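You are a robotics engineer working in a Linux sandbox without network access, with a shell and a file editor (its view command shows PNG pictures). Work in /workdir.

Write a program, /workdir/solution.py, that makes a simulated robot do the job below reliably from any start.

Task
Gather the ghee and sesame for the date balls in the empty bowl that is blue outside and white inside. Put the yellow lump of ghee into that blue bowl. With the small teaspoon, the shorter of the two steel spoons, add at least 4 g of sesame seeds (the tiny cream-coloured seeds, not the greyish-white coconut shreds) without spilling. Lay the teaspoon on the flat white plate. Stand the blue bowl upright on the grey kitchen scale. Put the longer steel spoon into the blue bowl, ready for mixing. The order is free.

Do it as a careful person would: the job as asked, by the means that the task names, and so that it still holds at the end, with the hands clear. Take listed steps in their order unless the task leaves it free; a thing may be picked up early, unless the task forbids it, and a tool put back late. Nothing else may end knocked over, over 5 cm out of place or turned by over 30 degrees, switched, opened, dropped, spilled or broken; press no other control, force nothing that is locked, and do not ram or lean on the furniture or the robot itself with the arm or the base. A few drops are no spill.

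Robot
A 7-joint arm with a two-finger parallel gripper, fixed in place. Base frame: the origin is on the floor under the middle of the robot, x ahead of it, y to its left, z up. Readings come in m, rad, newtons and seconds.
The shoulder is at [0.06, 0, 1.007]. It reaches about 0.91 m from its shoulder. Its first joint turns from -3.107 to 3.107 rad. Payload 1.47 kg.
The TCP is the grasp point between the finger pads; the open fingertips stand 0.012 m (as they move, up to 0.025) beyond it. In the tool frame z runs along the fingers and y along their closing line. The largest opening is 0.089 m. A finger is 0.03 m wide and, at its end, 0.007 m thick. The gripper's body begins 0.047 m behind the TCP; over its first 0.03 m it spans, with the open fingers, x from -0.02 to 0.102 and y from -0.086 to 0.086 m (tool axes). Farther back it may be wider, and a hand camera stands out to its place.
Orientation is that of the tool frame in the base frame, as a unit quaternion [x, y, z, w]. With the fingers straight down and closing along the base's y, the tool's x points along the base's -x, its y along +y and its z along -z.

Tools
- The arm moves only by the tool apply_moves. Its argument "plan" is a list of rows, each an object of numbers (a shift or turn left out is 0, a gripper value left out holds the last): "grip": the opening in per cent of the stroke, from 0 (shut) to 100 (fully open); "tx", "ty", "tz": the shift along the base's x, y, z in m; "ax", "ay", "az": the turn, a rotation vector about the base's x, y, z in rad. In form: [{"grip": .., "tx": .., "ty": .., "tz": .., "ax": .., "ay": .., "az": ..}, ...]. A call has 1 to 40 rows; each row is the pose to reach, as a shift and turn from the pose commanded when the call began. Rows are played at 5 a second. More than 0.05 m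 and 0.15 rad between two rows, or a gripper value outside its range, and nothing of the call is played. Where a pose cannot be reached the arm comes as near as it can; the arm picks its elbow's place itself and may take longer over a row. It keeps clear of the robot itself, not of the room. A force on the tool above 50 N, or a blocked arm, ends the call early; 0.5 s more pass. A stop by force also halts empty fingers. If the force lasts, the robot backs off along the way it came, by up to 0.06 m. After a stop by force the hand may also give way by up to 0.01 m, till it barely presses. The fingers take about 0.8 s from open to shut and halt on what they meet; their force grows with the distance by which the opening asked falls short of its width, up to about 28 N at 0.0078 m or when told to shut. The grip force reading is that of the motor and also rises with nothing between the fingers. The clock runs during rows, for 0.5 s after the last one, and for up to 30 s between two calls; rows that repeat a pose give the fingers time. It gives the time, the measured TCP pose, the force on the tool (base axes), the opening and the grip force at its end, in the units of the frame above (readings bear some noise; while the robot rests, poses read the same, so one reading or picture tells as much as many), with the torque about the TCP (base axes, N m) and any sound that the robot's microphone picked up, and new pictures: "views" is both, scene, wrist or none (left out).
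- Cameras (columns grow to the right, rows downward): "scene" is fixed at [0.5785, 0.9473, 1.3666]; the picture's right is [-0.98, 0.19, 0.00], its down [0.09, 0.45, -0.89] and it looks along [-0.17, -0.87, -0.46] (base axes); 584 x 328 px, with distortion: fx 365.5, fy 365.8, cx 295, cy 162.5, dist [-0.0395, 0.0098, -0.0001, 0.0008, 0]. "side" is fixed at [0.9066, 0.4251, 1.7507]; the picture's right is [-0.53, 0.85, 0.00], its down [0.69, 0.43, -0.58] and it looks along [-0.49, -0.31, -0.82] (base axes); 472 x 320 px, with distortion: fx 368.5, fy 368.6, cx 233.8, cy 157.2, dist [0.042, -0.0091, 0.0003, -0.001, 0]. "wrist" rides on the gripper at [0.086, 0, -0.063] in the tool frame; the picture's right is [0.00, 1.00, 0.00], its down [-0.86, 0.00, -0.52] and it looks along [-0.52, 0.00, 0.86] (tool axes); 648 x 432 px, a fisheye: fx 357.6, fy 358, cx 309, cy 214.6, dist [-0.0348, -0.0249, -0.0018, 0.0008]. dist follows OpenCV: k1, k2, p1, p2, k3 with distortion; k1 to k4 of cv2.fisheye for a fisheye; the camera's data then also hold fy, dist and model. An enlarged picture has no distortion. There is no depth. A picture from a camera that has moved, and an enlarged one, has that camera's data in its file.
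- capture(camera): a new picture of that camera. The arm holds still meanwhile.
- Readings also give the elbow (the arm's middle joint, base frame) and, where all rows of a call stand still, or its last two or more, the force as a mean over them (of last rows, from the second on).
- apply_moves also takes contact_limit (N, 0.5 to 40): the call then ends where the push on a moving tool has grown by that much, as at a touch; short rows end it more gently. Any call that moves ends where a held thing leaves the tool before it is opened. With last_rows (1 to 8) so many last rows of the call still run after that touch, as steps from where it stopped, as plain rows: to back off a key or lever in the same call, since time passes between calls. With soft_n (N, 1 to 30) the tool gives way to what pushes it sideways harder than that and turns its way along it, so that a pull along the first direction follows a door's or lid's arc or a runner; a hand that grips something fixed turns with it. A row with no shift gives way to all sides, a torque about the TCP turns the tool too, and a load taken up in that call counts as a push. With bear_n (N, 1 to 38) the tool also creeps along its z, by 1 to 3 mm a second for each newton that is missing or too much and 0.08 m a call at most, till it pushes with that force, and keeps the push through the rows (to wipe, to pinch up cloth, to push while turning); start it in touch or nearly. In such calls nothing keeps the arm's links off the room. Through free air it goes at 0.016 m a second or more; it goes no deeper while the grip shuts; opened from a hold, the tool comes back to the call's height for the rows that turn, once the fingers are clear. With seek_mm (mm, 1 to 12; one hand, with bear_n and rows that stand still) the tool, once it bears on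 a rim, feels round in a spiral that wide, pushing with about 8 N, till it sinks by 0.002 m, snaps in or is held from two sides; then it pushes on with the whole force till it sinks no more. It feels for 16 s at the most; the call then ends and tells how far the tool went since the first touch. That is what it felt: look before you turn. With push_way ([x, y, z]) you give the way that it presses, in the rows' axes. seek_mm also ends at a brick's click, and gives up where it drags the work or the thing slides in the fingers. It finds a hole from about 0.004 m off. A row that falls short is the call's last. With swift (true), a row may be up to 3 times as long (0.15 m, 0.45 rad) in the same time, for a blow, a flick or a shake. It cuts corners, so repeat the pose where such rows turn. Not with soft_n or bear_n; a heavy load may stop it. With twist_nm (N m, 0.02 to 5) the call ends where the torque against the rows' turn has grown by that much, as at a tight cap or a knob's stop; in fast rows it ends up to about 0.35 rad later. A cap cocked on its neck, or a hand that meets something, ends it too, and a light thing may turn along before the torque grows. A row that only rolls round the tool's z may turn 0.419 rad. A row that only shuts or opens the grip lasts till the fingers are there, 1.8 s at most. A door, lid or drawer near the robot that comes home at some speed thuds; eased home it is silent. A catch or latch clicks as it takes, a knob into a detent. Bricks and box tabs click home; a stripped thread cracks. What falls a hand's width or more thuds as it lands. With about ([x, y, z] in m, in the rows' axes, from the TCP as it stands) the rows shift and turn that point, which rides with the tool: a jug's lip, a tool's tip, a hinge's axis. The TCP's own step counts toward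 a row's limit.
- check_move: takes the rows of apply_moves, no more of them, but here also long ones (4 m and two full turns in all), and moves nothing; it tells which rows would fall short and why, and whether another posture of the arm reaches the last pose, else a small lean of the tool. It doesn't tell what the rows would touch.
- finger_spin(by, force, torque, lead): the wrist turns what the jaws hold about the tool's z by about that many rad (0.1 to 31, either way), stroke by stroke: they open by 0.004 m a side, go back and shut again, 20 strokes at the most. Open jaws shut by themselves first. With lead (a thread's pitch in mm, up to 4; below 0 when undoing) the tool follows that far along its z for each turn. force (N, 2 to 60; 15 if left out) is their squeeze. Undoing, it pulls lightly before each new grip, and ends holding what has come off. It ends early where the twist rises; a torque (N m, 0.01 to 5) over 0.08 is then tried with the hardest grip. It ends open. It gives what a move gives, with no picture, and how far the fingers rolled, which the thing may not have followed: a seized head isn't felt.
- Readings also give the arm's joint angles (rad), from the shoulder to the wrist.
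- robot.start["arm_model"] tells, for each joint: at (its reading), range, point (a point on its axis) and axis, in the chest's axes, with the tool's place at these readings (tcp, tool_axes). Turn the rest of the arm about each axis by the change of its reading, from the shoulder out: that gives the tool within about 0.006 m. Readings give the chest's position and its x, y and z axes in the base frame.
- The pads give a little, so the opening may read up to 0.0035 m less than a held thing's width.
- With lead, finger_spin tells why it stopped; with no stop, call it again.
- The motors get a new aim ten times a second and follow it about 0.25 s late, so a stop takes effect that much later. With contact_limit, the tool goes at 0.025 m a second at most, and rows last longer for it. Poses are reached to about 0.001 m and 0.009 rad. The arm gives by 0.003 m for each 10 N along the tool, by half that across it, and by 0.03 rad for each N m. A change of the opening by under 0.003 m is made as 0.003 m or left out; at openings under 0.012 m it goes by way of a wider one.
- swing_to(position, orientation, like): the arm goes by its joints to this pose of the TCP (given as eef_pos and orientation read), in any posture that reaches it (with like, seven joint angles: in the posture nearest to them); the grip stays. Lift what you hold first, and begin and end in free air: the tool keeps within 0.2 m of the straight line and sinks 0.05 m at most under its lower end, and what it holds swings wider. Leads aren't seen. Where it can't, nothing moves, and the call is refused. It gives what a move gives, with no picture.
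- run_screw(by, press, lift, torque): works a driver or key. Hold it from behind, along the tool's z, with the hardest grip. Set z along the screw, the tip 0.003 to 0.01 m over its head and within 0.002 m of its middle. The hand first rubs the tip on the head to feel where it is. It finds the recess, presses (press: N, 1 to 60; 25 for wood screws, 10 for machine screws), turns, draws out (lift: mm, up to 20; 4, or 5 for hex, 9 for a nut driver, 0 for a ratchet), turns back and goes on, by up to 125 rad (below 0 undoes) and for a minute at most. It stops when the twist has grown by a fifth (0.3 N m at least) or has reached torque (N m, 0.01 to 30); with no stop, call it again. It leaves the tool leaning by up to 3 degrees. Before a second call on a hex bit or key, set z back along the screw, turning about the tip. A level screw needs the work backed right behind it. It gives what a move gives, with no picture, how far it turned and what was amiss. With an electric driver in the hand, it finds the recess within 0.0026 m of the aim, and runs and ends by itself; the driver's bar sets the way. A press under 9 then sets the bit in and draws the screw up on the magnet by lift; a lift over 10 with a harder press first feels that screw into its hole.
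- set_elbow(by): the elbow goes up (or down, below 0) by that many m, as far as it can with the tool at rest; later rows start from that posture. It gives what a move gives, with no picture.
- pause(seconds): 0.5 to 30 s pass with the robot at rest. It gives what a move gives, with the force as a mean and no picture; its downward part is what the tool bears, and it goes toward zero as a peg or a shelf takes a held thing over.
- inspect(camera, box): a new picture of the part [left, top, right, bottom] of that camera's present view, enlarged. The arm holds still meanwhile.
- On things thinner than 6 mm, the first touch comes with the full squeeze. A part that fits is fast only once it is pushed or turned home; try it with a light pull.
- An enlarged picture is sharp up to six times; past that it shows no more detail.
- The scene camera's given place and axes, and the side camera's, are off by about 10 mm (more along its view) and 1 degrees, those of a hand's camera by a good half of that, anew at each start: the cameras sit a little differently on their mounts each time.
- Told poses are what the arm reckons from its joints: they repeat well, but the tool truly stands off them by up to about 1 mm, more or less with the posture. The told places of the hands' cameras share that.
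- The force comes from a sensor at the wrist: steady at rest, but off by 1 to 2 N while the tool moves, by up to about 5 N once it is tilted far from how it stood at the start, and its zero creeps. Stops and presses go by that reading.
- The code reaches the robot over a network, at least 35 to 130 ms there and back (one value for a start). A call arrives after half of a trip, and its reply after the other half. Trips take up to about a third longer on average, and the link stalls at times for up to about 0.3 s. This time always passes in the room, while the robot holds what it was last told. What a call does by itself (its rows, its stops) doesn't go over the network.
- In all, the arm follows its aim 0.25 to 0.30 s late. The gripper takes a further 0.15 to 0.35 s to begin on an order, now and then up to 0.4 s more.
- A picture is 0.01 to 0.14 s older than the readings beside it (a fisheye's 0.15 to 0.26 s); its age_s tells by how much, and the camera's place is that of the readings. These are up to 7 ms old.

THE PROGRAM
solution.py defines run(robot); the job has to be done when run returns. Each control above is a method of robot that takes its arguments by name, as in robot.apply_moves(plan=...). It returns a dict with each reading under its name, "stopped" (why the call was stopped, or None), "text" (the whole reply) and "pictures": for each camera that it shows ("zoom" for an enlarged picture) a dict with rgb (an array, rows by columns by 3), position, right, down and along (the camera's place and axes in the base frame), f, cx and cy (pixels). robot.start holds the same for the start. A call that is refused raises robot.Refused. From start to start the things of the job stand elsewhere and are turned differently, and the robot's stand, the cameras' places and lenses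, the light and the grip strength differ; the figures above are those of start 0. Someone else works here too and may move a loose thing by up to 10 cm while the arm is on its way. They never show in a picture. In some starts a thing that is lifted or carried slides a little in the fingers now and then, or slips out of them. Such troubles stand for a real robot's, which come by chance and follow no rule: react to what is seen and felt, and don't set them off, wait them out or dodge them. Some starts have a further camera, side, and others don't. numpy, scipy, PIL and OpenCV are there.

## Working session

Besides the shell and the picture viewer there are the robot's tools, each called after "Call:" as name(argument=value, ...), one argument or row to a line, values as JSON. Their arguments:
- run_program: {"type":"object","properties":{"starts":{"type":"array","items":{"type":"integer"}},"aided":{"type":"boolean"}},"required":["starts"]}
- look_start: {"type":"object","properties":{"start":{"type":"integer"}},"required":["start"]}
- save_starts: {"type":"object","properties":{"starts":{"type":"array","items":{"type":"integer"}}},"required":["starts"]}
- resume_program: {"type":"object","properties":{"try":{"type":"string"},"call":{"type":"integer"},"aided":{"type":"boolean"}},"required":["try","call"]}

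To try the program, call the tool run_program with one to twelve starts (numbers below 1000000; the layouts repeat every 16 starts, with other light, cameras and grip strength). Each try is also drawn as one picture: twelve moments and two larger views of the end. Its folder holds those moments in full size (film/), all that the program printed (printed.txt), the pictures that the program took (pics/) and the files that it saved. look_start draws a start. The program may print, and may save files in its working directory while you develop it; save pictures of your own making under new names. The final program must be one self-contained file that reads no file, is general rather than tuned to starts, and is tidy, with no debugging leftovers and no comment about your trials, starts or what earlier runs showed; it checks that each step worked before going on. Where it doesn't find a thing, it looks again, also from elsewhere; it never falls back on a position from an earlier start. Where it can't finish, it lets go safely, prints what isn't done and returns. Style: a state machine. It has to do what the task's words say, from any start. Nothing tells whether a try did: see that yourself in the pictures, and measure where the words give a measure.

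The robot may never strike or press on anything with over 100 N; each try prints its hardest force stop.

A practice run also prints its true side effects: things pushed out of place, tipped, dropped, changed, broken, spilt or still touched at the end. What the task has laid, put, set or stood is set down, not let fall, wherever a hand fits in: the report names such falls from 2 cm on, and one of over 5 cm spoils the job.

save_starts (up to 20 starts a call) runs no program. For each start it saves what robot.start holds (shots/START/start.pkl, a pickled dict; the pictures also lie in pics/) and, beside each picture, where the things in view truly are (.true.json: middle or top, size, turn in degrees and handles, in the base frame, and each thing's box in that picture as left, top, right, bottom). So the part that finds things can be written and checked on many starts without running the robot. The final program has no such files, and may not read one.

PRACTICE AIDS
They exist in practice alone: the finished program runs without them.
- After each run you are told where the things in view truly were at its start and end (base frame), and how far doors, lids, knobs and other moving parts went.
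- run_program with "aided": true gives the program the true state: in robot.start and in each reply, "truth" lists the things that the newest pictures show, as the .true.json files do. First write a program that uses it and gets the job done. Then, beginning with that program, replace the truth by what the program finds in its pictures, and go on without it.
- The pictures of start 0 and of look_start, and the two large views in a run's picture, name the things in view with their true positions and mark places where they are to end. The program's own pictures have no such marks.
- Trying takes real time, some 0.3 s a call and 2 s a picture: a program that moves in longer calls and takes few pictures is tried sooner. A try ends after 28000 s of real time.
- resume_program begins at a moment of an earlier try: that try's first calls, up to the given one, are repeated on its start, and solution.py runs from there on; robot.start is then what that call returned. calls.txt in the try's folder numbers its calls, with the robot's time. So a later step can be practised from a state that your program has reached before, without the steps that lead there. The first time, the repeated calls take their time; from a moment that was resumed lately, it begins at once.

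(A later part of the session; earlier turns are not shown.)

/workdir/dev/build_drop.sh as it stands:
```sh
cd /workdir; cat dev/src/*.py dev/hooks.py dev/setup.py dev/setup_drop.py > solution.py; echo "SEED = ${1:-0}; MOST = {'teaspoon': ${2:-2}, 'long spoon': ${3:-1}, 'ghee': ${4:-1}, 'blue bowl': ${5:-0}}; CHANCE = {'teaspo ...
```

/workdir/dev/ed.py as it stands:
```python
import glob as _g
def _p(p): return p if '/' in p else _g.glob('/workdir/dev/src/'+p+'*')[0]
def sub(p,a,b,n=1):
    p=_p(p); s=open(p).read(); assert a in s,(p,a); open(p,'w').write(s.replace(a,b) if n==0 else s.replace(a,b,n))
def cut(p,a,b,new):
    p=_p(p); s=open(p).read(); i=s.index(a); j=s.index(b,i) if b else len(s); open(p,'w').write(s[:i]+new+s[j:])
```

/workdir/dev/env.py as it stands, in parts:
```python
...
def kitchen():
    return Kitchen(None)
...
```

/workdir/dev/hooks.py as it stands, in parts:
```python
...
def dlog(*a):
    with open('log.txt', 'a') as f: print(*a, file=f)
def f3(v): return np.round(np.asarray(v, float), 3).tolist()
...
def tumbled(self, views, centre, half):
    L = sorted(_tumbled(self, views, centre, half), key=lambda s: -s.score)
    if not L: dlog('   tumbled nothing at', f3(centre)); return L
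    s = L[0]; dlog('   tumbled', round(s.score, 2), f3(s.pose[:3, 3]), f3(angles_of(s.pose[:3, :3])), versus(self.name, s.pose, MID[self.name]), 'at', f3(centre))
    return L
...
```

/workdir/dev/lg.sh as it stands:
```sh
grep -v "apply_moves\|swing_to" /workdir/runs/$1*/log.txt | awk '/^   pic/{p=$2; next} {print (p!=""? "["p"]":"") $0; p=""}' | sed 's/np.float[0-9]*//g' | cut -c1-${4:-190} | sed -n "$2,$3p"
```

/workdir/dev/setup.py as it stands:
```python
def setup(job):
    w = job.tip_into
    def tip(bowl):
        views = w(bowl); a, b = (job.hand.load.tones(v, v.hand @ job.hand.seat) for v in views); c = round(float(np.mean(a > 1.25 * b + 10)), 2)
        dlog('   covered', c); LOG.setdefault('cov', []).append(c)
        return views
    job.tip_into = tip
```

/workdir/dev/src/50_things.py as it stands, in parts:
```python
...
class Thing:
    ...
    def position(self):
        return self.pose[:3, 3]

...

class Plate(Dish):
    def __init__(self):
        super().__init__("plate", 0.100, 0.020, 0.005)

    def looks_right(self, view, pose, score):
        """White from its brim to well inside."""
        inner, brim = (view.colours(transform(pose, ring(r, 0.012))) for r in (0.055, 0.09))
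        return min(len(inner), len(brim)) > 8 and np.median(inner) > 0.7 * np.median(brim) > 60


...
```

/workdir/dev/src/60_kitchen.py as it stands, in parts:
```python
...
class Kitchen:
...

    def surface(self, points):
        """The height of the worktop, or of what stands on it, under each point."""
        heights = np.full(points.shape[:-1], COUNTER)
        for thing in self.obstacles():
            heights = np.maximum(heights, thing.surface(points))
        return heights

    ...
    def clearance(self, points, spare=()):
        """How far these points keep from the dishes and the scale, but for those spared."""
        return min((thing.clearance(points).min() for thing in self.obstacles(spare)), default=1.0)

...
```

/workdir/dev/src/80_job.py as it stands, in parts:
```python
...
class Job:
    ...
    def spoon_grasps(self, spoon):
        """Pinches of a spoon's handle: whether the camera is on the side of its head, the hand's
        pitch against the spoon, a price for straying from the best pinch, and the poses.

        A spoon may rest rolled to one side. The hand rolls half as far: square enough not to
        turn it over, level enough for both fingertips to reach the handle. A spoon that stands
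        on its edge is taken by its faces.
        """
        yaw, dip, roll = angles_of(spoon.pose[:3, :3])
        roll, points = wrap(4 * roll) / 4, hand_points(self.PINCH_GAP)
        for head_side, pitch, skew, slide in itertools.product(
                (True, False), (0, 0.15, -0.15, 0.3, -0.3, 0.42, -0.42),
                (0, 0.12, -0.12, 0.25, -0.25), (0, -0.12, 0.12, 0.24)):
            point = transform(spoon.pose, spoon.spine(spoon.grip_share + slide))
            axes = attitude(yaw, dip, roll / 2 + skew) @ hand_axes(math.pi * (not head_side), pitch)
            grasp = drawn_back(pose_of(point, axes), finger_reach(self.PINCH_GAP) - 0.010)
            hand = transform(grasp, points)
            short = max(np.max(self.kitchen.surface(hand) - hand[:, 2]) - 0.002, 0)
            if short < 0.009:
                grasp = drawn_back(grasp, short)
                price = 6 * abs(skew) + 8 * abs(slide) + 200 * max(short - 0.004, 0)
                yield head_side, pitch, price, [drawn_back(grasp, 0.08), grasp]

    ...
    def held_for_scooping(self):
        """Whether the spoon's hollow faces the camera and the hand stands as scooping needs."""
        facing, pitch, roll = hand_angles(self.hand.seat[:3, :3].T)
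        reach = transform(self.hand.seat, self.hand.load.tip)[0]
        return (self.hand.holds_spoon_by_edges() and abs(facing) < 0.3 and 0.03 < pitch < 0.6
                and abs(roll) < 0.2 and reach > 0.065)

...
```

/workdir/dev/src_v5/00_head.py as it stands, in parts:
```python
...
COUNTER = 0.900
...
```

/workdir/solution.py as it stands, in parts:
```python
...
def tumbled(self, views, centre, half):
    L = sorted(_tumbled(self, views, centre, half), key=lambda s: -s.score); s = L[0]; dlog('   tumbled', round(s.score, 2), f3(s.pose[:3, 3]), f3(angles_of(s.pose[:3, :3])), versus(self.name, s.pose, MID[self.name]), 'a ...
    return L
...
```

```bash
cd /workdir; python - <<'E'
s=open('dev/hooks.py').read()
s=s.replace("key=lambda s: -s.score); s = L[0]; dlog(","key=lambda s: -s.score)\n    if not L: dlog('   tumbled nothing at', f3(centre)); return L\n    s = L[0]; dlog(")
open('dev/hooks.py','w').write(s)
E
for r in 029_start122 029_start110; do echo == $r; awk '/DROP/{f=1} f' runs/$r/log.txt | grep -B2 "tumbled\|TROUBLE\|track" | grep -v "sight.*None\|^--\| pic \|^take_t\|^recover" | sed 's/np.float[0-9]*//g; s/q7.*q3 [-0-9.]*//' | cut -c1-150 | head -38; done
```

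```text
== 029_start122
DROP teaspoon
   apply_moves 2 t 137.9 p [0.496, 0.059, 1.034] F [-0.1, -0.1, -0.3] gap 0.0221 gf 0.0  
TROUBLE the held thing left the tool
   tumbled 0.46 [0.497, 0.036, 0.95] [2.01, 0.686, -0.301] err [0.001, -0.002, 0.002] yaw 115/114.0 tilt 42/45 at [0.498, 0.049, 0.9]
   tumbled 0.46 [0.497, 0.035, 0.95] [2.017, 0.687, -0.268] err [0.001, -0.002, 0.002] yaw 116/114.0 tilt 42/45 at [0.497, 0.036, 0.95]
   apply_moves 15 t 232.6 p [0.491, 0.038, 0.979] F [-0.3, 0.4, 2.4] gap 0.0216 gf 0.1  
   apply_moves 2 t 234.2 p [0.491, 0.039, 0.98] F [-0.7, 1.2, 3.7] gap 0.0 gf 21.9  
TROUBLE the fingers missed the teaspoon
   tumbled 0.52 [0.501, 0.031, 0.948] [2.186, 0.673, 0.287] err [0.001, -0.001, 0.001] yaw 125/125.0 tilt 41/44 at [0.497, 0.035, 0.95]
   apply_moves 16 t 290.0 p [0.503, 0.039, 0.978] F [-0.1, 0.4, 2.6] gap 0.0221 gf 0.4  
   apply_moves 2 t 291.9 p [0.502, 0.041, 0.979] F [-0.3, 1.9, 2.1] gap 0.0 gf 21.8  stopped in row 2: the held thing left the tool; the commanded pos
TROUBLE the fingers missed the teaspoon
   tumbled 0.49 [0.505, 0.03, 0.947] [2.281, 0.665, 0.187] err [0.0, -0.001, 0.001] yaw 131/131.0 tilt 39/42 at [0.501, 0.031, 0.948]
   apply_moves 15 t 348.3 p [0.507, 0.035, 0.989] F [-0.1, 1.0, 0.7] gap 0.0221 gf 0.1  stopped in row 15: the force on the tool changed by as much as
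   apply_moves 2 t 349.8 p [0.507, 0.035, 0.989] F [-0.3, 1.0, 0.8] gap 0.0 gf 22.1  
TROUBLE the fingers missed the teaspoon
   tumbled 0.49 [0.508, 0.032, 0.947] [2.427, 0.64, 0.461] err [0.001, -0.001, 0.0] yaw 139/140.0 tilt 44/47 at [0.505, 0.03, 0.947]
   apply_moves 6 t 411.8 p [0.511, 0.041, 1.005] F [0.1, 0.3, -0.3] gap 0.0076 gf 27.7  
   track True 0.52 moved [-0.002, -0.001, -0.001] [0.001, 0.007, 0.036] angles [-0.005, 0.148, -0.232] err [0.001, -0.002, 0.001] yaw 141/142.0 tilt 4
DROP teaspoon
   apply_moves 2 t 425.6 p [0.534, 0.052, 1.018] F [0.1, 0.5, 0.0] gap 0.0221 gf 0.1  
TROUBLE the held thing left the tool
   tumbled 0.44 [0.518, 0.05, 0.942] [2.704, 0.566, -0.114] err [0.002, -0.002, -0.001] yaw 155/155.0 tilt 33/33 at [0.526, 0.049, 0.9]
   tumbled 0.43 [0.518, 0.05, 0.944] [2.704, 0.574, -0.056] err [0.001, -0.001, 0.001] yaw 155/155.0 tilt 33/33 at [0.518, 0.05, 0.942]
   apply_moves 6 t 533.7 p [0.516, 0.05, 1.0] F [-0.4, -0.1, -0.2] gap 0.0071 gf 27.4  
   track True 0.5 moved [-0.0, -0.0, 0.0] [-0.0, 0.004, 0.019] angles [-0.016, 0.155, 0.022] err [0.001, -0.001, 0.001] yaw 156/155.0 tilt 33/34
   apply_moves 13 t 546.2 p [0.551, 0.049, 1.011] F [-0.1, 0.0, -0.1] gap 0.0071 gf 27.7  
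   track True 0.64 moved [-0.0, 0.0, 0.0] [-0.0, 0.005, -0.004] angles [-0.012, 0.161, 0.022] err [0.001, -0.001, 0.0] yaw 156/156.0 tilt 6/5
   apply_moves 20 t 551.8 p [0.665, 0.118, 0.986] F [-0.3, 0.0, 0.0] gap 0.0071 gf 27.8  
   track True 0.58 moved [-0.0, -0.0, 0.0] [0.0, 0.006, -0.012] angles [-0.0, 0.167, 0.022] err [0.001, -0.001, 0.0] yaw 90/91.0 tilt 4/5
   apply_moves 13 t 580.8 p [0.487, 0.008, 1.01] F [-0.2, -0.2, 0.1] gap 0.0071 gf 27.0  
   track True 0.68 moved [0.0, -0.0, 0.001] [0.0, 0.005, 0.0] angles [-0.0, 0.172, 0.022] err [0.001, -0.002, -0.0] yaw 91/91.0 tilt 6/6
   apply_moves 21 t 586.6 p [0.655, 0.115, 0.986] F [-0.2, -0.2, 0.1] gap 0.0071 gf 27.4  
   track True 0.59 moved [-0.0, -0.0, 0.0] [0.0, 0.001, 0.009] angles [-0.01, 0.172, 0.022] err [0.001, -0.002, 0.0] yaw 103/103.0 tilt 4/6
   apply_moves 13 t 615.2 p [0.5, 0.008, 1.01] F [0.0, -0.2, 0.0] gap 0.0071 gf 27.8  
   track True 0.66 moved [0.001, -0.0, 0.0] [-0.0, 0.035, 0.005] angles [-0.015, 0.207, 0.023] err [0.001, -0.002, 0.001] yaw 103/102.0 tilt 4/6
   apply_moves 24 t 621.4 p [0.295, 0.273, 0.968] F [0.0, 0.0, 0.0] gap 0.0071 gf 27.4  
   track True 0.75 moved [-0.0, 0.001, 0.0] [0.0, 0.011, 0.001] angles [-0.016, 0.218, 0.023] err [0.002, -0.001, 0.001] yaw 143/142.0 tilt 0/5
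== 029_start110
DROP teaspoon
   apply_moves 2 t 151.0 p [0.644, 0.154, 0.999] F [-0.1, -0.3, 0.3] gap 0.022 gf 0.0  
TROUBLE the held thing left the tool
   tumbled 0.5 [0.643, 0.165, 0.942] [1.986, 0.175, 0.029] err [0.001, -0.001, 0.001] yaw 114/114.0 tilt 10/12 at [0.644, 0.166, 0.9]
   tumbled 0.48 [0.643, 0.164, 0.942] [1.992, 0.183, 0.048] err [0.001, -0.001, 0.001] yaw 114/114.0 tilt 11/12 at [0.643, 0.165, 0.942]
   apply_moves 15 t 247.0 p [0.648, 0.156, 0.974] F [-0.3, -0.6, 1.8] gap 0.022 gf 0.0  stopped in row 15: the force on the tool changed by as much as
   apply_moves 2 t 248.9 p [0.648, 0.156, 0.974] F [0.0, -0.7, 2.5] gap 0.0 gf 21.9  
TROUBLE the fingers missed the teaspoon
   tumbled 0.5 [0.646, 0.167, 0.942] [2.003, 0.213, -0.165] err [0.002, -0.002, 0.001] yaw 115/115.0 tilt 15/13 at [0.643, 0.164, 0.942]
   apply_moves 4 t 303.1 p [0.64, 0.159, 1.032] F [-0.3, -0.2, 0.5] gap 0.022 gf 0.0  
   apply_moves 15 t 306.7 p [0.647, 0.158, 0.975] F [-0.2, 0.1, 1.3] gap 0.022 gf 0.1  stopped in row 15: the force on the tool changed by as much as 
TROUBLE the fingers met something on their way down
   tumbled 0.51 [0.642, 0.164, 0.942] [1.926, 0.206, 0.029] err [0.002, -0.002, 0.002] yaw 110/110.0 tilt 12/13 at [0.646, 0.167, 0.942]
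   apply_moves 6 t 368.4 p [0.646, 0.153, 1.001] F [-0.2, -0.5, 0.5] gap 0.0076 gf 27.9  
   track True 0.4 moved [0.002, -0.001, 0.0] [-0.0, -0.001, -0.003] angles [0.007, 0.302, -0.022] err [0.002, -0.0, 0.001] yaw 110/110.0 tilt 12/13
DROP teaspoon
   apply_moves 2 t 380.8 p [0.645, 0.141, 1.015] F [-0.1, 0.1, 1.3] gap 0.0212 gf 0.0  
TROUBLE the held thing left the tool
   tumbled 0.52 [0.639, 0.16, 0.942] [1.904, 0.191, -0.104] err [0.001, -0.003, 0.001] yaw 109/109.0 tilt 12/14 at [0.638, 0.163, 0.9]
   tumbled 0.5 [0.639, 0.16, 0.942] [1.91, 0.19, -0.079] err [0.001, -0.003, 0.001] yaw 109/109.0 tilt 12/14 at [0.639, 0.161, 0.94]
   apply_moves 16 t 477.2 p [0.641, 0.151, 0.975] F [-0.3, -0.1, 2.3] gap 0.0216 gf 0.0  stopped in row 16: the force on the tool changed by as much a
   apply_moves 2 t 478.8 p [0.641, 0.15, 0.976] F [0.3, -0.4, 2.7] gap 0.0 gf 22.9  
TROUBLE the fingers missed the teaspoon
   tumbled 0.51 [0.65, 0.164, 0.942] [2.145, 0.175, -0.058] err [0.002, -0.003, 0.001] yaw 123/122.0 tilt 11/14 at [0.639, 0.16, 0.942]
   tumbled 0.52 [0.65, 0.166, 0.941] [2.13, 0.208, -0.071] err [0.002, -0.001, 0.0] yaw 122/122.0 tilt 13/14 at [0.65, 0.164, 0.942]
   apply_moves 15 t 583.2 p [0.654, 0.158, 0.975] F [0.0, -0.2, 1.7] gap 0.022 gf 0.0  stopped in row 15: the force on the tool changed by as much as 
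   apply_moves 2 t 584.8 p [0.654, 0.158, 0.975] F [0.1, -0.8, 3.0] gap 0.0 gf 22.1  
TROUBLE the fingers missed the teaspoon
   tumbled 0.52 [0.659, 0.169, 0.939] [2.35, 0.21, 0.015] err [0.002, -0.001, -0.002] yaw 135/135.0 tilt 12/13 at [0.65, 0.166, 0.941]
   apply_moves 6 t 641.5 p [0.642, 0.184, 0.998] F [-0.5, -0.7, 0.2] gap 0.0058 gf 26.9  
   track True 0.8 moved [-0.001, -0.001, 0.001] [-0.0, 0.042, 0.005] angles [3.115, 0.384, 0.061] err [-0.0, 0.001, 0.001] yaw 135/135.0 tilt 14/12
   apply_moves 13 t 653.2 p [0.651, 0.182, 1.021] F [-0.7, -0.4, 0.4] gap 0.0058 gf 26.9  
   track True 0.68 moved [-0.0, 0.0, -0.001] [0.0, 0.023, 0.002] angles [3.113, 0.361, 0.061] err [-0.0, -0.0, -0.0] yaw 135/134.0 tilt 8/9
   apply_moves 23 t 659.4 p [0.236, 0.323, 0.978] F [-0.2, -0.7, 0.2] gap 0.0058 gf 26.7  
   track True 0.53 moved [-0.003, -0.0, -0.009] [-0.0, -0.105, 0.007] angles [3.104, 0.466, 0.064] err [0.002, -0.001, -0.008] yaw 151/150.0 tilt 6/4
   apply_moves 4 t 661.6 p [0.23, 0.326, 0.985] F [-0.6, -0.5, 0.0] gap 0.0058 gf 26.5  
   track True 0.62 moved [0.001, -0.0, 0.002] [0.001, 0.068, -0.002] angles [3.108, 0.398, 0.062] err [0.003, -0.001, -0.007] yaw 151/150.0 tilt 4/4
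   apply_moves 6 t 693.7 p [0.26, 0.312, 0.961] F [-0.2, -0.1, 0.4] gap 0.0076 gf 27.5  
```

```bash
cd /workdir; for r in 029_start117 029_start123 029_start124; do echo == $r; awk '/DROP/{f=1} f' runs/$r/log.txt | awk '/^   pic/{p=$2; next} {print "["p"]" $0}' | grep -B1 "tumbled\|TROUBLE\|track\|sight teaspoon (" | grep -v "sight.*None\|^--\|\]take_t\|\]recover" | sed 's/np.float[0-9]*//g; s/q7.*q3 [-0-9.]*//' | cut -c1-160 | head -26; done
```

```text
== 029_start117
[]   apply_moves 2 t 129.5 p [0.627, 0.168, 1.015] F [0.2, 0.0, 0.5] gap 0.0219 gf 0.0  
[]TROUBLE the held thing left the tool
[15]   tumbled 0.53 [0.625, 0.185, 0.942] [1.485, 0.088, 0.056] err [0.001, -0.001, 0.002] yaw 85/85.0 tilt 6/6 at [0.626, 0.186, 0.9]
[28]   tumbled 0.15 [0.365, 0.319, 0.913] [-2.082, 0.118, -1.277] err [-0.253, 0.13, -0.032] yaw -119/85.0 tilt 73/6 at [0.287, 0.352, 0.9]
[31]   tumbled 0.27 [0.304, 0.137, 0.893] [-0.651, -0.024, 1.549] err [-0.324, -0.055, -0.054] yaw -37/85.0 tilt 89/6 at [0.387, 0.145, 0.9]
== 029_start123
[]   apply_moves 2 t 113.5 p [0.435, 0.4, 0.97] F [-0.3, 0.2, 0.5] gap 0.0221 gf 0.0  
[]TROUBLE the held thing left the tool
[]   apply_moves 4 t 121.1 p [0.415, 0.381, 1.121] F [0.1, 0.2, 1.0] gap 0.0888 gf 0.1  
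[12]   sight teaspoon (0.75, [0.434, 0.399, 0.9]) err [-0.0, -0.001, 0.0] yaw 58/57.0 tilt 0/0
[12]   apply_moves 6 t 125.3 p [0.419, 0.376, 1.003] F [0.2, 0.0, 0.7] gap 0.0888 gf 0.1  
[13]   sight teaspoon (0.78, [0.433, 0.398, 0.9]) err [-0.001, -0.002, 0.0] yaw 57/57.0 tilt 0/0
[13]   apply_moves 2 t 134.7 p [0.426, 0.386, 0.927] F [-0.2, -0.1, 0.3] gap 0.0 gf 22.5  
[13]TROUBLE the fingers missed the teaspoon
[13]   apply_moves 6 t 143.6 p [0.411, 0.364, 1.002] F [0.0, 0.6, 1.2] gap 0.0888 gf 0.0  
[14]   sight teaspoon (0.69, [0.468, 0.365, 0.9]) err [0.0, -0.002, -0.0] yaw 50/50.0 tilt 14/18
[14]   apply_moves 6 t 149.3 p [0.46, 0.334, 1.005] F [-0.4, -0.4, 0.3] gap 0.0888 gf 0.0  
[15]   sight teaspoon (0.77, [0.467, 0.364, 0.9]) err [-0.0, -0.002, -0.0] yaw 50/50.0 tilt 14/18
[15]   apply_moves 6 t 160.8 p [0.461, 0.349, 0.957] F [0.1, 0.4, -0.1] gap 0.0076 gf 28.0  
[16]   track True 0.66 moved [0.0, 0.001, 0.002] [-0.0, 0.002, -0.0] angles [0.017, 0.148, -0.126] err [-0.001, -0.001, 0.001] yaw 50/51.0 tilt 14/16
[16]   apply_moves 17 t 163.4 p [0.478, 0.335, 1.0] F [0.0, 0.1, 0.4] gap 0.0 gf 23.2  stopped in row 4: the held thing left the tool; the commanded pose is now
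[16]TROUBLE stopped in row 4: the held thing left the tool; the commanded pose is now the measured one
[16]   apply_moves 4 t 169.9 p [0.453, 0.325, 1.121] F [0.6, 0.0, 1.3] gap 0.0888 gf 0.0  
[17]   sight teaspoon (0.77, [0.457, 0.352, 0.9]) err [0.0, -0.001, -0.0] yaw 44/44.0 tilt 14/18
[17]   apply_moves 6 t 174.2 p [0.447, 0.323, 1.005] F [0.1, -0.1, 0.3] gap 0.0888 gf 0.0  
[18]   sight teaspoon (0.75, [0.456, 0.352, 0.9]) err [-0.001, -0.001, -0.0] yaw 44/44.0 tilt 14/18
[18]   apply_moves 6 t 185.2 p [0.448, 0.338, 0.958] F [-0.4, 0.4, 0.1] gap 0.0 gf 22.3  stopped in row 6: the held thing left the tool; the commanded pose is n
[18]TROUBLE stopped in row 6: the held thing left the tool; the commanded pose is now the measured one
[18]   apply_moves 4 t 194.0 p [0.426, 0.324, 1.121] F [-0.5, -0.1, 1.3] gap 0.0888 gf 0.0  
[19]   sight teaspoon (0.73, [0.453, 0.351, 0.9]) err [-0.0, -0.001, 0.0] yaw 44/43.0 tilt 0/13
[19]   apply_moves 6 t 198.2 p [0.434, 0.332, 1.003] F [-0.2, 0.5, 0.6] gap 0.0888 gf 0.1  
[20]   sight teaspoon (0.78, [0.453, 0.349, 0.9]) err [-0.001, -0.002, -0.0] yaw 43/43.0 tilt 14/13
== 029_start124
[]   apply_moves 2 t 152.5 p [0.602, 0.193, 1.002] F [0.2, 0.5, -0.1] gap 0.0218 gf 0.0  
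[]TROUBLE the held thing left the tool
[]   apply_moves 4 t 159.2 p [0.572, 0.167, 1.121] F [0.9, -0.3, -1.1] gap 0.0888 gf 0.0  
[16]   sight teaspoon (0.68, [0.565, 0.157, 0.9]) err [-0.001, 0.001, 0.0] yaw -49/-50.0 tilt 0/0
[16]   apply_moves 6 t 165.2 p [0.587, 0.132, 1.007] F [0.3, 0.6, 0.4] gap 0.0888 gf 0.2  
[17]   sight teaspoon (0.76, [0.565, 0.158, 0.9]) err [-0.001, 0.002, 0.0] yaw -50/-50.0 tilt 0/0
[17]   apply_moves 6 t 176.6 p [0.572, 0.15, 0.959] F [0.1, 0.5, 0.4] gap 0.0059 gf 22.8  
[18]   track True 0.83 moved [0.002, 0.001, 0.0] [-0.0, 0.009, 0.007] angles [3.138, 0.299, -0.002] err [0.0, 0.0, 0.0] yaw -49/-50.0 tilt 1/4
[18]   apply_moves 17 t 181.4 p [0.323, 0.241, 0.974] F [0.1, 0.5, 0.1] gap 0.0059 gf 23.0  
[19]   track True 0.76 moved [-0.001, 0.0, -0.0] [-0.0, -0.023, -0.006] angles [-3.139, 0.322, -0.003] err [-0.0, 0.001, -0.001] yaw -48/-49.0 tilt 2/4
[19]   apply_moves 4 t 197.6 p [0.253, 0.186, 1.121] F [0.5, -0.5, -0.7] gap 0.0888 gf 0.0  
[20]   sight teaspoon (0.62, [0.318, 0.248, 0.905]) err [0.0, 0.001, -0.001] yaw -49/-49.0 tilt 0/0
[20]   apply_moves 6 t 203.1 p [0.291, 0.279, 1.008] F [0.3, 0.3, -0.2] gap 0.0888 gf 0.0  
[21]   sight teaspoon (0.65, [0.318, 0.247, 0.905]) err [-0.0, 0.0, -0.001] yaw -49/-49.0 tilt 0/0
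[21]   apply_moves 6 t 214.4 p [0.306, 0.261, 0.962] F [0.1, 0.3, -0.7] gap 0.0078 gf 24.5  
[22]   track True 0.66 moved [-0.001, -0.001, 0.0] [-0.0, -0.038, 0.0] angles [0.001, 0.26, 0.0] err [-0.001, 0.0, -0.0] yaw -49/-49.0 tilt 2/1
[22]   apply_moves 20 t 220.0 p [0.657, 0.199, 0.992] F [-0.1, 0.5, -0.5] gap 0.0078 gf 23.5  
[23]   track True 0.57 moved [0.0, -0.0, 0.001] [-0.0, 0.018, -0.002] angles [0.002, 0.277, 0.0] err [-0.001, 0.001, -0.0] yaw -62/-62.0 tilt 3/2
[24]   apply_moves 2 t 251.1 p [0.403, 0.125, 1.016] F [0.1, 0.6, -0.2] gap 0.0226 gf 0.1  
[24]TROUBLE the held thing left the tool
[27]   tumbled 0.45 [0.407, 0.115, 0.954] [-1.179, 0.597, -0.043] err [-0.001, 0.002, -0.001] yaw -68/-67.0 tilt 34/34 at [0.411, 0.108, 0.9]
[31]   tumbled 0.44 [0.409, 0.115, 0.953] [-1.153, 0.594, 0.101] err [-0.0, 0.002, -0.002] yaw -66/-67.0 tilt 34/34 at [0.407, 0.115, 0.954]
[31]   apply_moves 16 t 338.1 p [0.409, 0.108, 0.992] F [0.0, 0.6, 1.2] gap 0.0226 gf 0.1  stopped in row 15: the force on the tool changed by as much as was as
[31]TROUBLE the fingers met something on their way down
[35]   tumbled 0.46 [0.405, 0.112, 0.954] [-1.088, 0.548, 0.009] err [-0.001, 0.001, -0.001] yaw -62/-62.0 tilt 31/34 at [0.409, 0.115, 0.953]
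[35]   apply_moves 16 t 389.9 p [0.407, 0.109, 0.991] F [0.9, 0.9, 1.9] gap 0.0215 gf 0.1  stopped in row 15: the force on the tool changed by as much as was as
```

```bash
cd /workdir; grep "track\|gf 2[0-9]" runs/029_start123/log.txt | sed 's/q7.*q3 [-0-9.]*//' | cut -c1-140 | head -12; python - <<'E'
exec(open('dev/ed.py').read())
cut('50','    def surface(self, points):\n        """The height of its inside','class Plate','''    def surface(self, points, margin):
        """The greatest height of its inside within a margin of each point, else the worktop's."""
        reach = np.linalg.norm((points - self.position)[..., :2], axis=-1)
        share = np.clip((reach + margin) / self.radius, 0.45, 1)
        wall = (self.height - self.floor) * ((share - 0.45) / 0.55) ** 2
        return np.where(reach < self.radius + margin, self.position[2] + self.floor + wall, COUNTER)


''')
sub('50','''    def surface(self, points):
        return COUNTER + self.height * (self.clearance(points * [1, 1, 0]) < 0)''','''    def surface(self, points, margin):
        return COUNTER + self.height * (self.clearance(points * [1, 1, 0]) < margin)''')
sub('60','def surface(self, points):','def surface(self, points, margin=0.0):')
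sub('60','thing.surface(points))','thing.surface(points, margin))')
sub('80','self.kitchen.surface(hand)','self.kitchen.surface(hand, 0.005)')
sub('80','(0, -0.12, 0.12, 0.24))','(0, -0.12, 0.12, 0.24, 0.32))')
sub('80','reach > 0.065)','0.065 < reach < 0.105)')
E
grep -n "^scoop\|^lay_t\|^take_t" runs/023_start120/log.txt | head -3; grep -A3 "^scoop" runs/023_start120/log.txt | head -4 | cut -c1-100; grep -B3 "^scoop" runs/023_start120/log.txt | head -3 | cut -c1-100;  awk '$2>100 && $2<112' runs/023_start120/calls.txt
```

```text
   apply_moves 2 t 107.4 p [0.439, 0.486, 0.927] F [0.2, 0.0, 3.4] gap 0.0076 gf 28.0  
   apply_moves 6 t 109.2 p [0.438, 0.487, 0.953] F [0.0, 0.2, -0.3] gap 0.0076 gf 27.5  
   track True 0.71 moved [0.0, -0.0, 0.001] [0.0, -0.01, 0.0] angles [-0.002, 0.147, 0.001] err [-0.001, -0.002, 0.002] yaw 49/50.0 tilt 1/3
   apply_moves 5 t 111.8 p [0.434, 0.4, 0.97] F [-0.4, 0.4, 0.3] gap 0.0076 gf 28.5  
   apply_moves 2 t 134.7 p [0.426, 0.386, 0.927] F [-0.2, -0.1, 0.3] gap 0.0 gf 22.5  
   apply_moves 2 t 159.0 p [0.461, 0.349, 0.929] F [-0.5, -0.1, 0.8] gap 0.0076 gf 28.2  
   apply_moves 6 t 160.8 p [0.461, 0.349, 0.957] F [0.1, 0.4, -0.1] gap 0.0076 gf 28.0  
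   track True 0.66 moved [0.0, 0.001, 0.002] [-0.0, 0.002, -0.0] angles [0.017, 0.148, -0.126] err [-0.001, -0.001, 0.001] yaw 50/51.0 tilt 
   apply_moves 17 t 163.4 p [0.478, 0.335, 1.0] F [0.0, 0.1, 0.4] gap 0.0 gf 23.2  stopped in row 4: the held thing left the tool; the comma
   apply_moves 2 t 183.7 p [0.449, 0.338, 0.929] F [-0.5, 0.8, 0.0] gap 0.0076 gf 28.8  
   apply_moves 6 t 185.2 p [0.448, 0.338, 0.958] F [-0.4, 0.4, 0.1] gap 0.0 gf 22.3  stopped in row 6: the held thing left the tool; the com
   apply_moves 2 t 207.8 p [0.439, 0.342, 0.929] F [0.0, 0.3, 0.3] gap 0.0076 gf 28.2  
75:take_teaspoon 90.2
87:scoop 107.1
107:scoop 142.5
scoop 107.1
   apply_moves 21 t 113.0 p [0.66, 0.187, 0.99] F [0.2, -0.3, -0.2] gap 0.0077 gf 21.9 q7 -1.504 q3 
   pic 12 capture
   track True 0.55 moved [-0.0, 0.0, -0.0] [-0.0, 0.004, 0.009] angles [-0.008, 0.139, 0.001] err [0
   apply_moves 6 t 107.1 p [0.415, 0.467, 0.953] F [0.0, 0.0, -0.3] gap 0.0077 gf 21.6 q7 0.33 q3 0.
   pic 11 capture
   track True 0.66 moved [-0.0, 0.0, 0.0] [-0.0, -0.014, -0.001] angles [0.0, 0.136, 0.001] err [0.0
54 103.6 s apply_moves
55 105.2 s apply_moves
56 107.1 s apply_moves
57 107.3 s capture
```

Call:
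save_starts(
  starts=[120],
)

```text
shots/120: start.pkl, pics/000_scene.true.json, pics/000_wrist.true.json, pics/000_side.true.json
```

```bash
cd /workdir; ls dev dev/src; wc -l dev/src/*; cat dev/build.sh; cat dev/src/00_head* dev/src/10_geometry*
```

```text
dev:
bowls.pkl
build.sh
build_drop.sh
collect.py
crop.py
e1.py
e2.py
e3.py
e4.py
ed.py
env.py
exp.sh
exp_a.py
exp_head.py
exp_scoop.py
hooks.py
layouts.json
lg.sh
lib0.py
mk_bowls.py
mk_spoonset.py
mkset.py
mont.py
setup.py
setup_drop.py
show.py
spoonset.pkl
src
src_v1
src_v2
src_v3
src_v4
src_v5
t2.py
t3.py
t4.py
t5.py
t6.py
t_all.py
t_bowls.py
t_bowls2.py
t_cal.py
t_cov.py
t_cov2.py
t_cover.py
t_cream.py
t_disp.py
t_ev.py
t_exp.py
t_find.py
t_fp.py
t_fp2.py
t_fp3.py
t_ghee.py
t_guess.py
t_lean.py
t_lean2.py
t_lean3.py
t_mask.py
t_plan.py
t_rim.py
t_roll.py
t_route.py
t_search.py
t_ses.py
t_shape.py
t_track.py
t_track2.py
t_tum.py
t_z.py

dev/src:
00_head.py
10_geometry.py
20_arm.py
30_view.py
40_outline.py
50_things.py
60_kitchen.py
70_hand.py
80_job.py
   33 dev/src/00_head.py
  115 dev/src/10_geometry.py
  187 dev/src/20_arm.py
  144 dev/src/30_view.py
  133 dev/src/40_outline.py
  279 dev/src/50_things.py
  240 dev/src/60_kitchen.py
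  216 dev/src/70_hand.py
  405 dev/src/80_job.py
 1752 total
cd /workdir; if [ "$1" = final ]; then cat dev/src/*.py > solution.py; else cat dev/src/*.py dev/hooks.py dev/setup.py > solution.py; fi; python3 -m pyflakes solution.py 2>/dev/null; python3 -c "import ast;ast.parse(open('solution.py').read())"
"""Gather ghee and sesame in the blue bowl, stand it on the scale and add the mixing spoon.

The job is a state machine (class Job). Every state looks with the hand camera, acts, checks
the result and names the next state. Lengths are in metres and angles in radians; poses are
4 x 4 matrices in the robot's base frame.
"""
import copy
import itertools
import math
from collections import Counter, namedtuple

import cv2
import numpy as np
from scipy.fft import fft2, ifft2
from scipy.ndimage import maximum_filter1d
from scipy.optimize import least_squares
from scipy.spatial.transform import Rotation

COUNTER = 0.900

# The hand, in the tool frame.
STROKE = 0.0889
FINGER_HALF_WIDTH = 0.015
HAND_UNDERSIDE = np.array([(x, y, -0.047) for x in np.linspace(-0.02, 0.102, 5)
                           for y in np.linspace(-1, 1, 5) * (0.075 if x < 0.03 else 0.04)])

UP = np.array([0.0, 0.0, 1.0])


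class Trouble(Exception):
    """A step did not go as planned; the state machine decides what follows."""


# ---------------------------------------------------------------- geometry

def wrap(angle):
    return (angle + math.pi) % (2 * math.pi) - math.pi


def heading(angle):
    return np.array([math.cos(angle), math.sin(angle), 0.0])


def bearing(vector):
    return math.atan2(vector[1], vector[0])


def apart(a, b):
    """Distance between two points as seen from above."""
    return math.hypot(a[0] - b[0], a[1] - b[1])


def at_height(point, z):
    return np.array([point[0], point[1], z])


def rotation(vector):
    return cv2.Rodrigues(np.asarray(vector, float))[0]


def rotation_vector(matrix):
    return Rotation.from_matrix(matrix).as_rotvec()


def attitude(yaw, pitch=0.0, roll=0.0):
    """Axes with x toward the yaw, dipped by the pitch and then rolled about x."""
    return rotation([0, 0, yaw]) @ rotation([0, pitch, 0]) @ rotation([roll, 0, 0])


def angles_of(axes):
    """The yaw, pitch and roll that give these axes."""
    return Rotation.from_matrix(axes).as_euler("ZYX")


def pose_of(position, axes):
    pose = np.eye(4)
    pose[:3, :3], pose[:3, 3] = axes, position
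    return pose


def shifted(pose, shift):
    return pose_of(pose[:3, 3] + shift, pose[:3, :3])


def drawn_back(pose, distance):
    """The tool's pose moved back along its fingers."""
    return shifted(pose, -distance * pose[:3, 2])


def inverse(pose):
    return np.linalg.inv(pose)


def transform(pose, points):
    return np.asarray(points) @ pose[:3, :3].T + pose[:3, 3]


def sweep(poses, points):
    """The points as each of many poses places them."""
    return points @ np.swapaxes(poses[..., :3, :3], -1, -2) + poses[..., None, :3, 3]


def pose_error(a, b):
    """Distance and angle between two poses."""
    turn = rotation_vector(a[:3, :3] @ b[:3, :3].T)
    return np.linalg.norm(a[:3, 3] - b[:3, 3]), np.linalg.norm(turn)


FINGERS_DOWN = np.diag([1.0, -1.0, -1.0])


def hand_axes(facing, pitch=0.0, roll=0.0):
    """Tool axes with the camera's side toward `facing`.

    A positive pitch swings the fingertips toward that side, a positive roll to its left.
    """
    return attitude(facing, -pitch, roll) @ FINGERS_DOWN


def hand_angles(axes):
    """The facing, pitch and roll that give these tool axes."""
    return angles_of(axes @ FINGERS_DOWN) * [1, -1, 1]


def finger_reach(gap):
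    """How far the fingertips stand beyond the TCP; they swing on links of 55 mm."""
    return math.sqrt(0.055 ** 2 - (gap / 2 - 0.009) ** 2) - 0.030


def finger_points(gap, margin=0.0):
    """Corners of the blade and of the link of each finger, in the tool frame."""
    tip, half = finger_reach(gap) + margin, FINGER_HALF_WIDTH + margin
    inner, outer = gap / 2 - margin, gap / 2 + margin
    blade = ((inner, tip), (outer + 0.007, tip), (outer + 0.014, tip - 0.016),
             (outer + 0.016, tip - 0.045), (inner, tip - 0.045))
    link = ((inner, tip - 0.040), (outer + 0.018, tip - 0.036), (0.036 + outer / 2, -0.030),
            (0.045 + outer / 2, -0.047), (inner, -0.047))
    return np.array([[(x, side * y, z) for x in (-half, 0, half) for y, z in profile]
                     for side in (-1, 1) for profile in (blade, link)])


def hand_points(gap):
    """Points along the edges of the fingers and on the underside of the hand."""
    corners = finger_points(gap).reshape(4, 3, 5, 3)
    edges = np.linspace(corners, np.roll(corners, -1, axis=2), 4, endpoint=False)
    return np.vstack([edges.reshape(-1, 3), HAND_UNDERSIDE])
```

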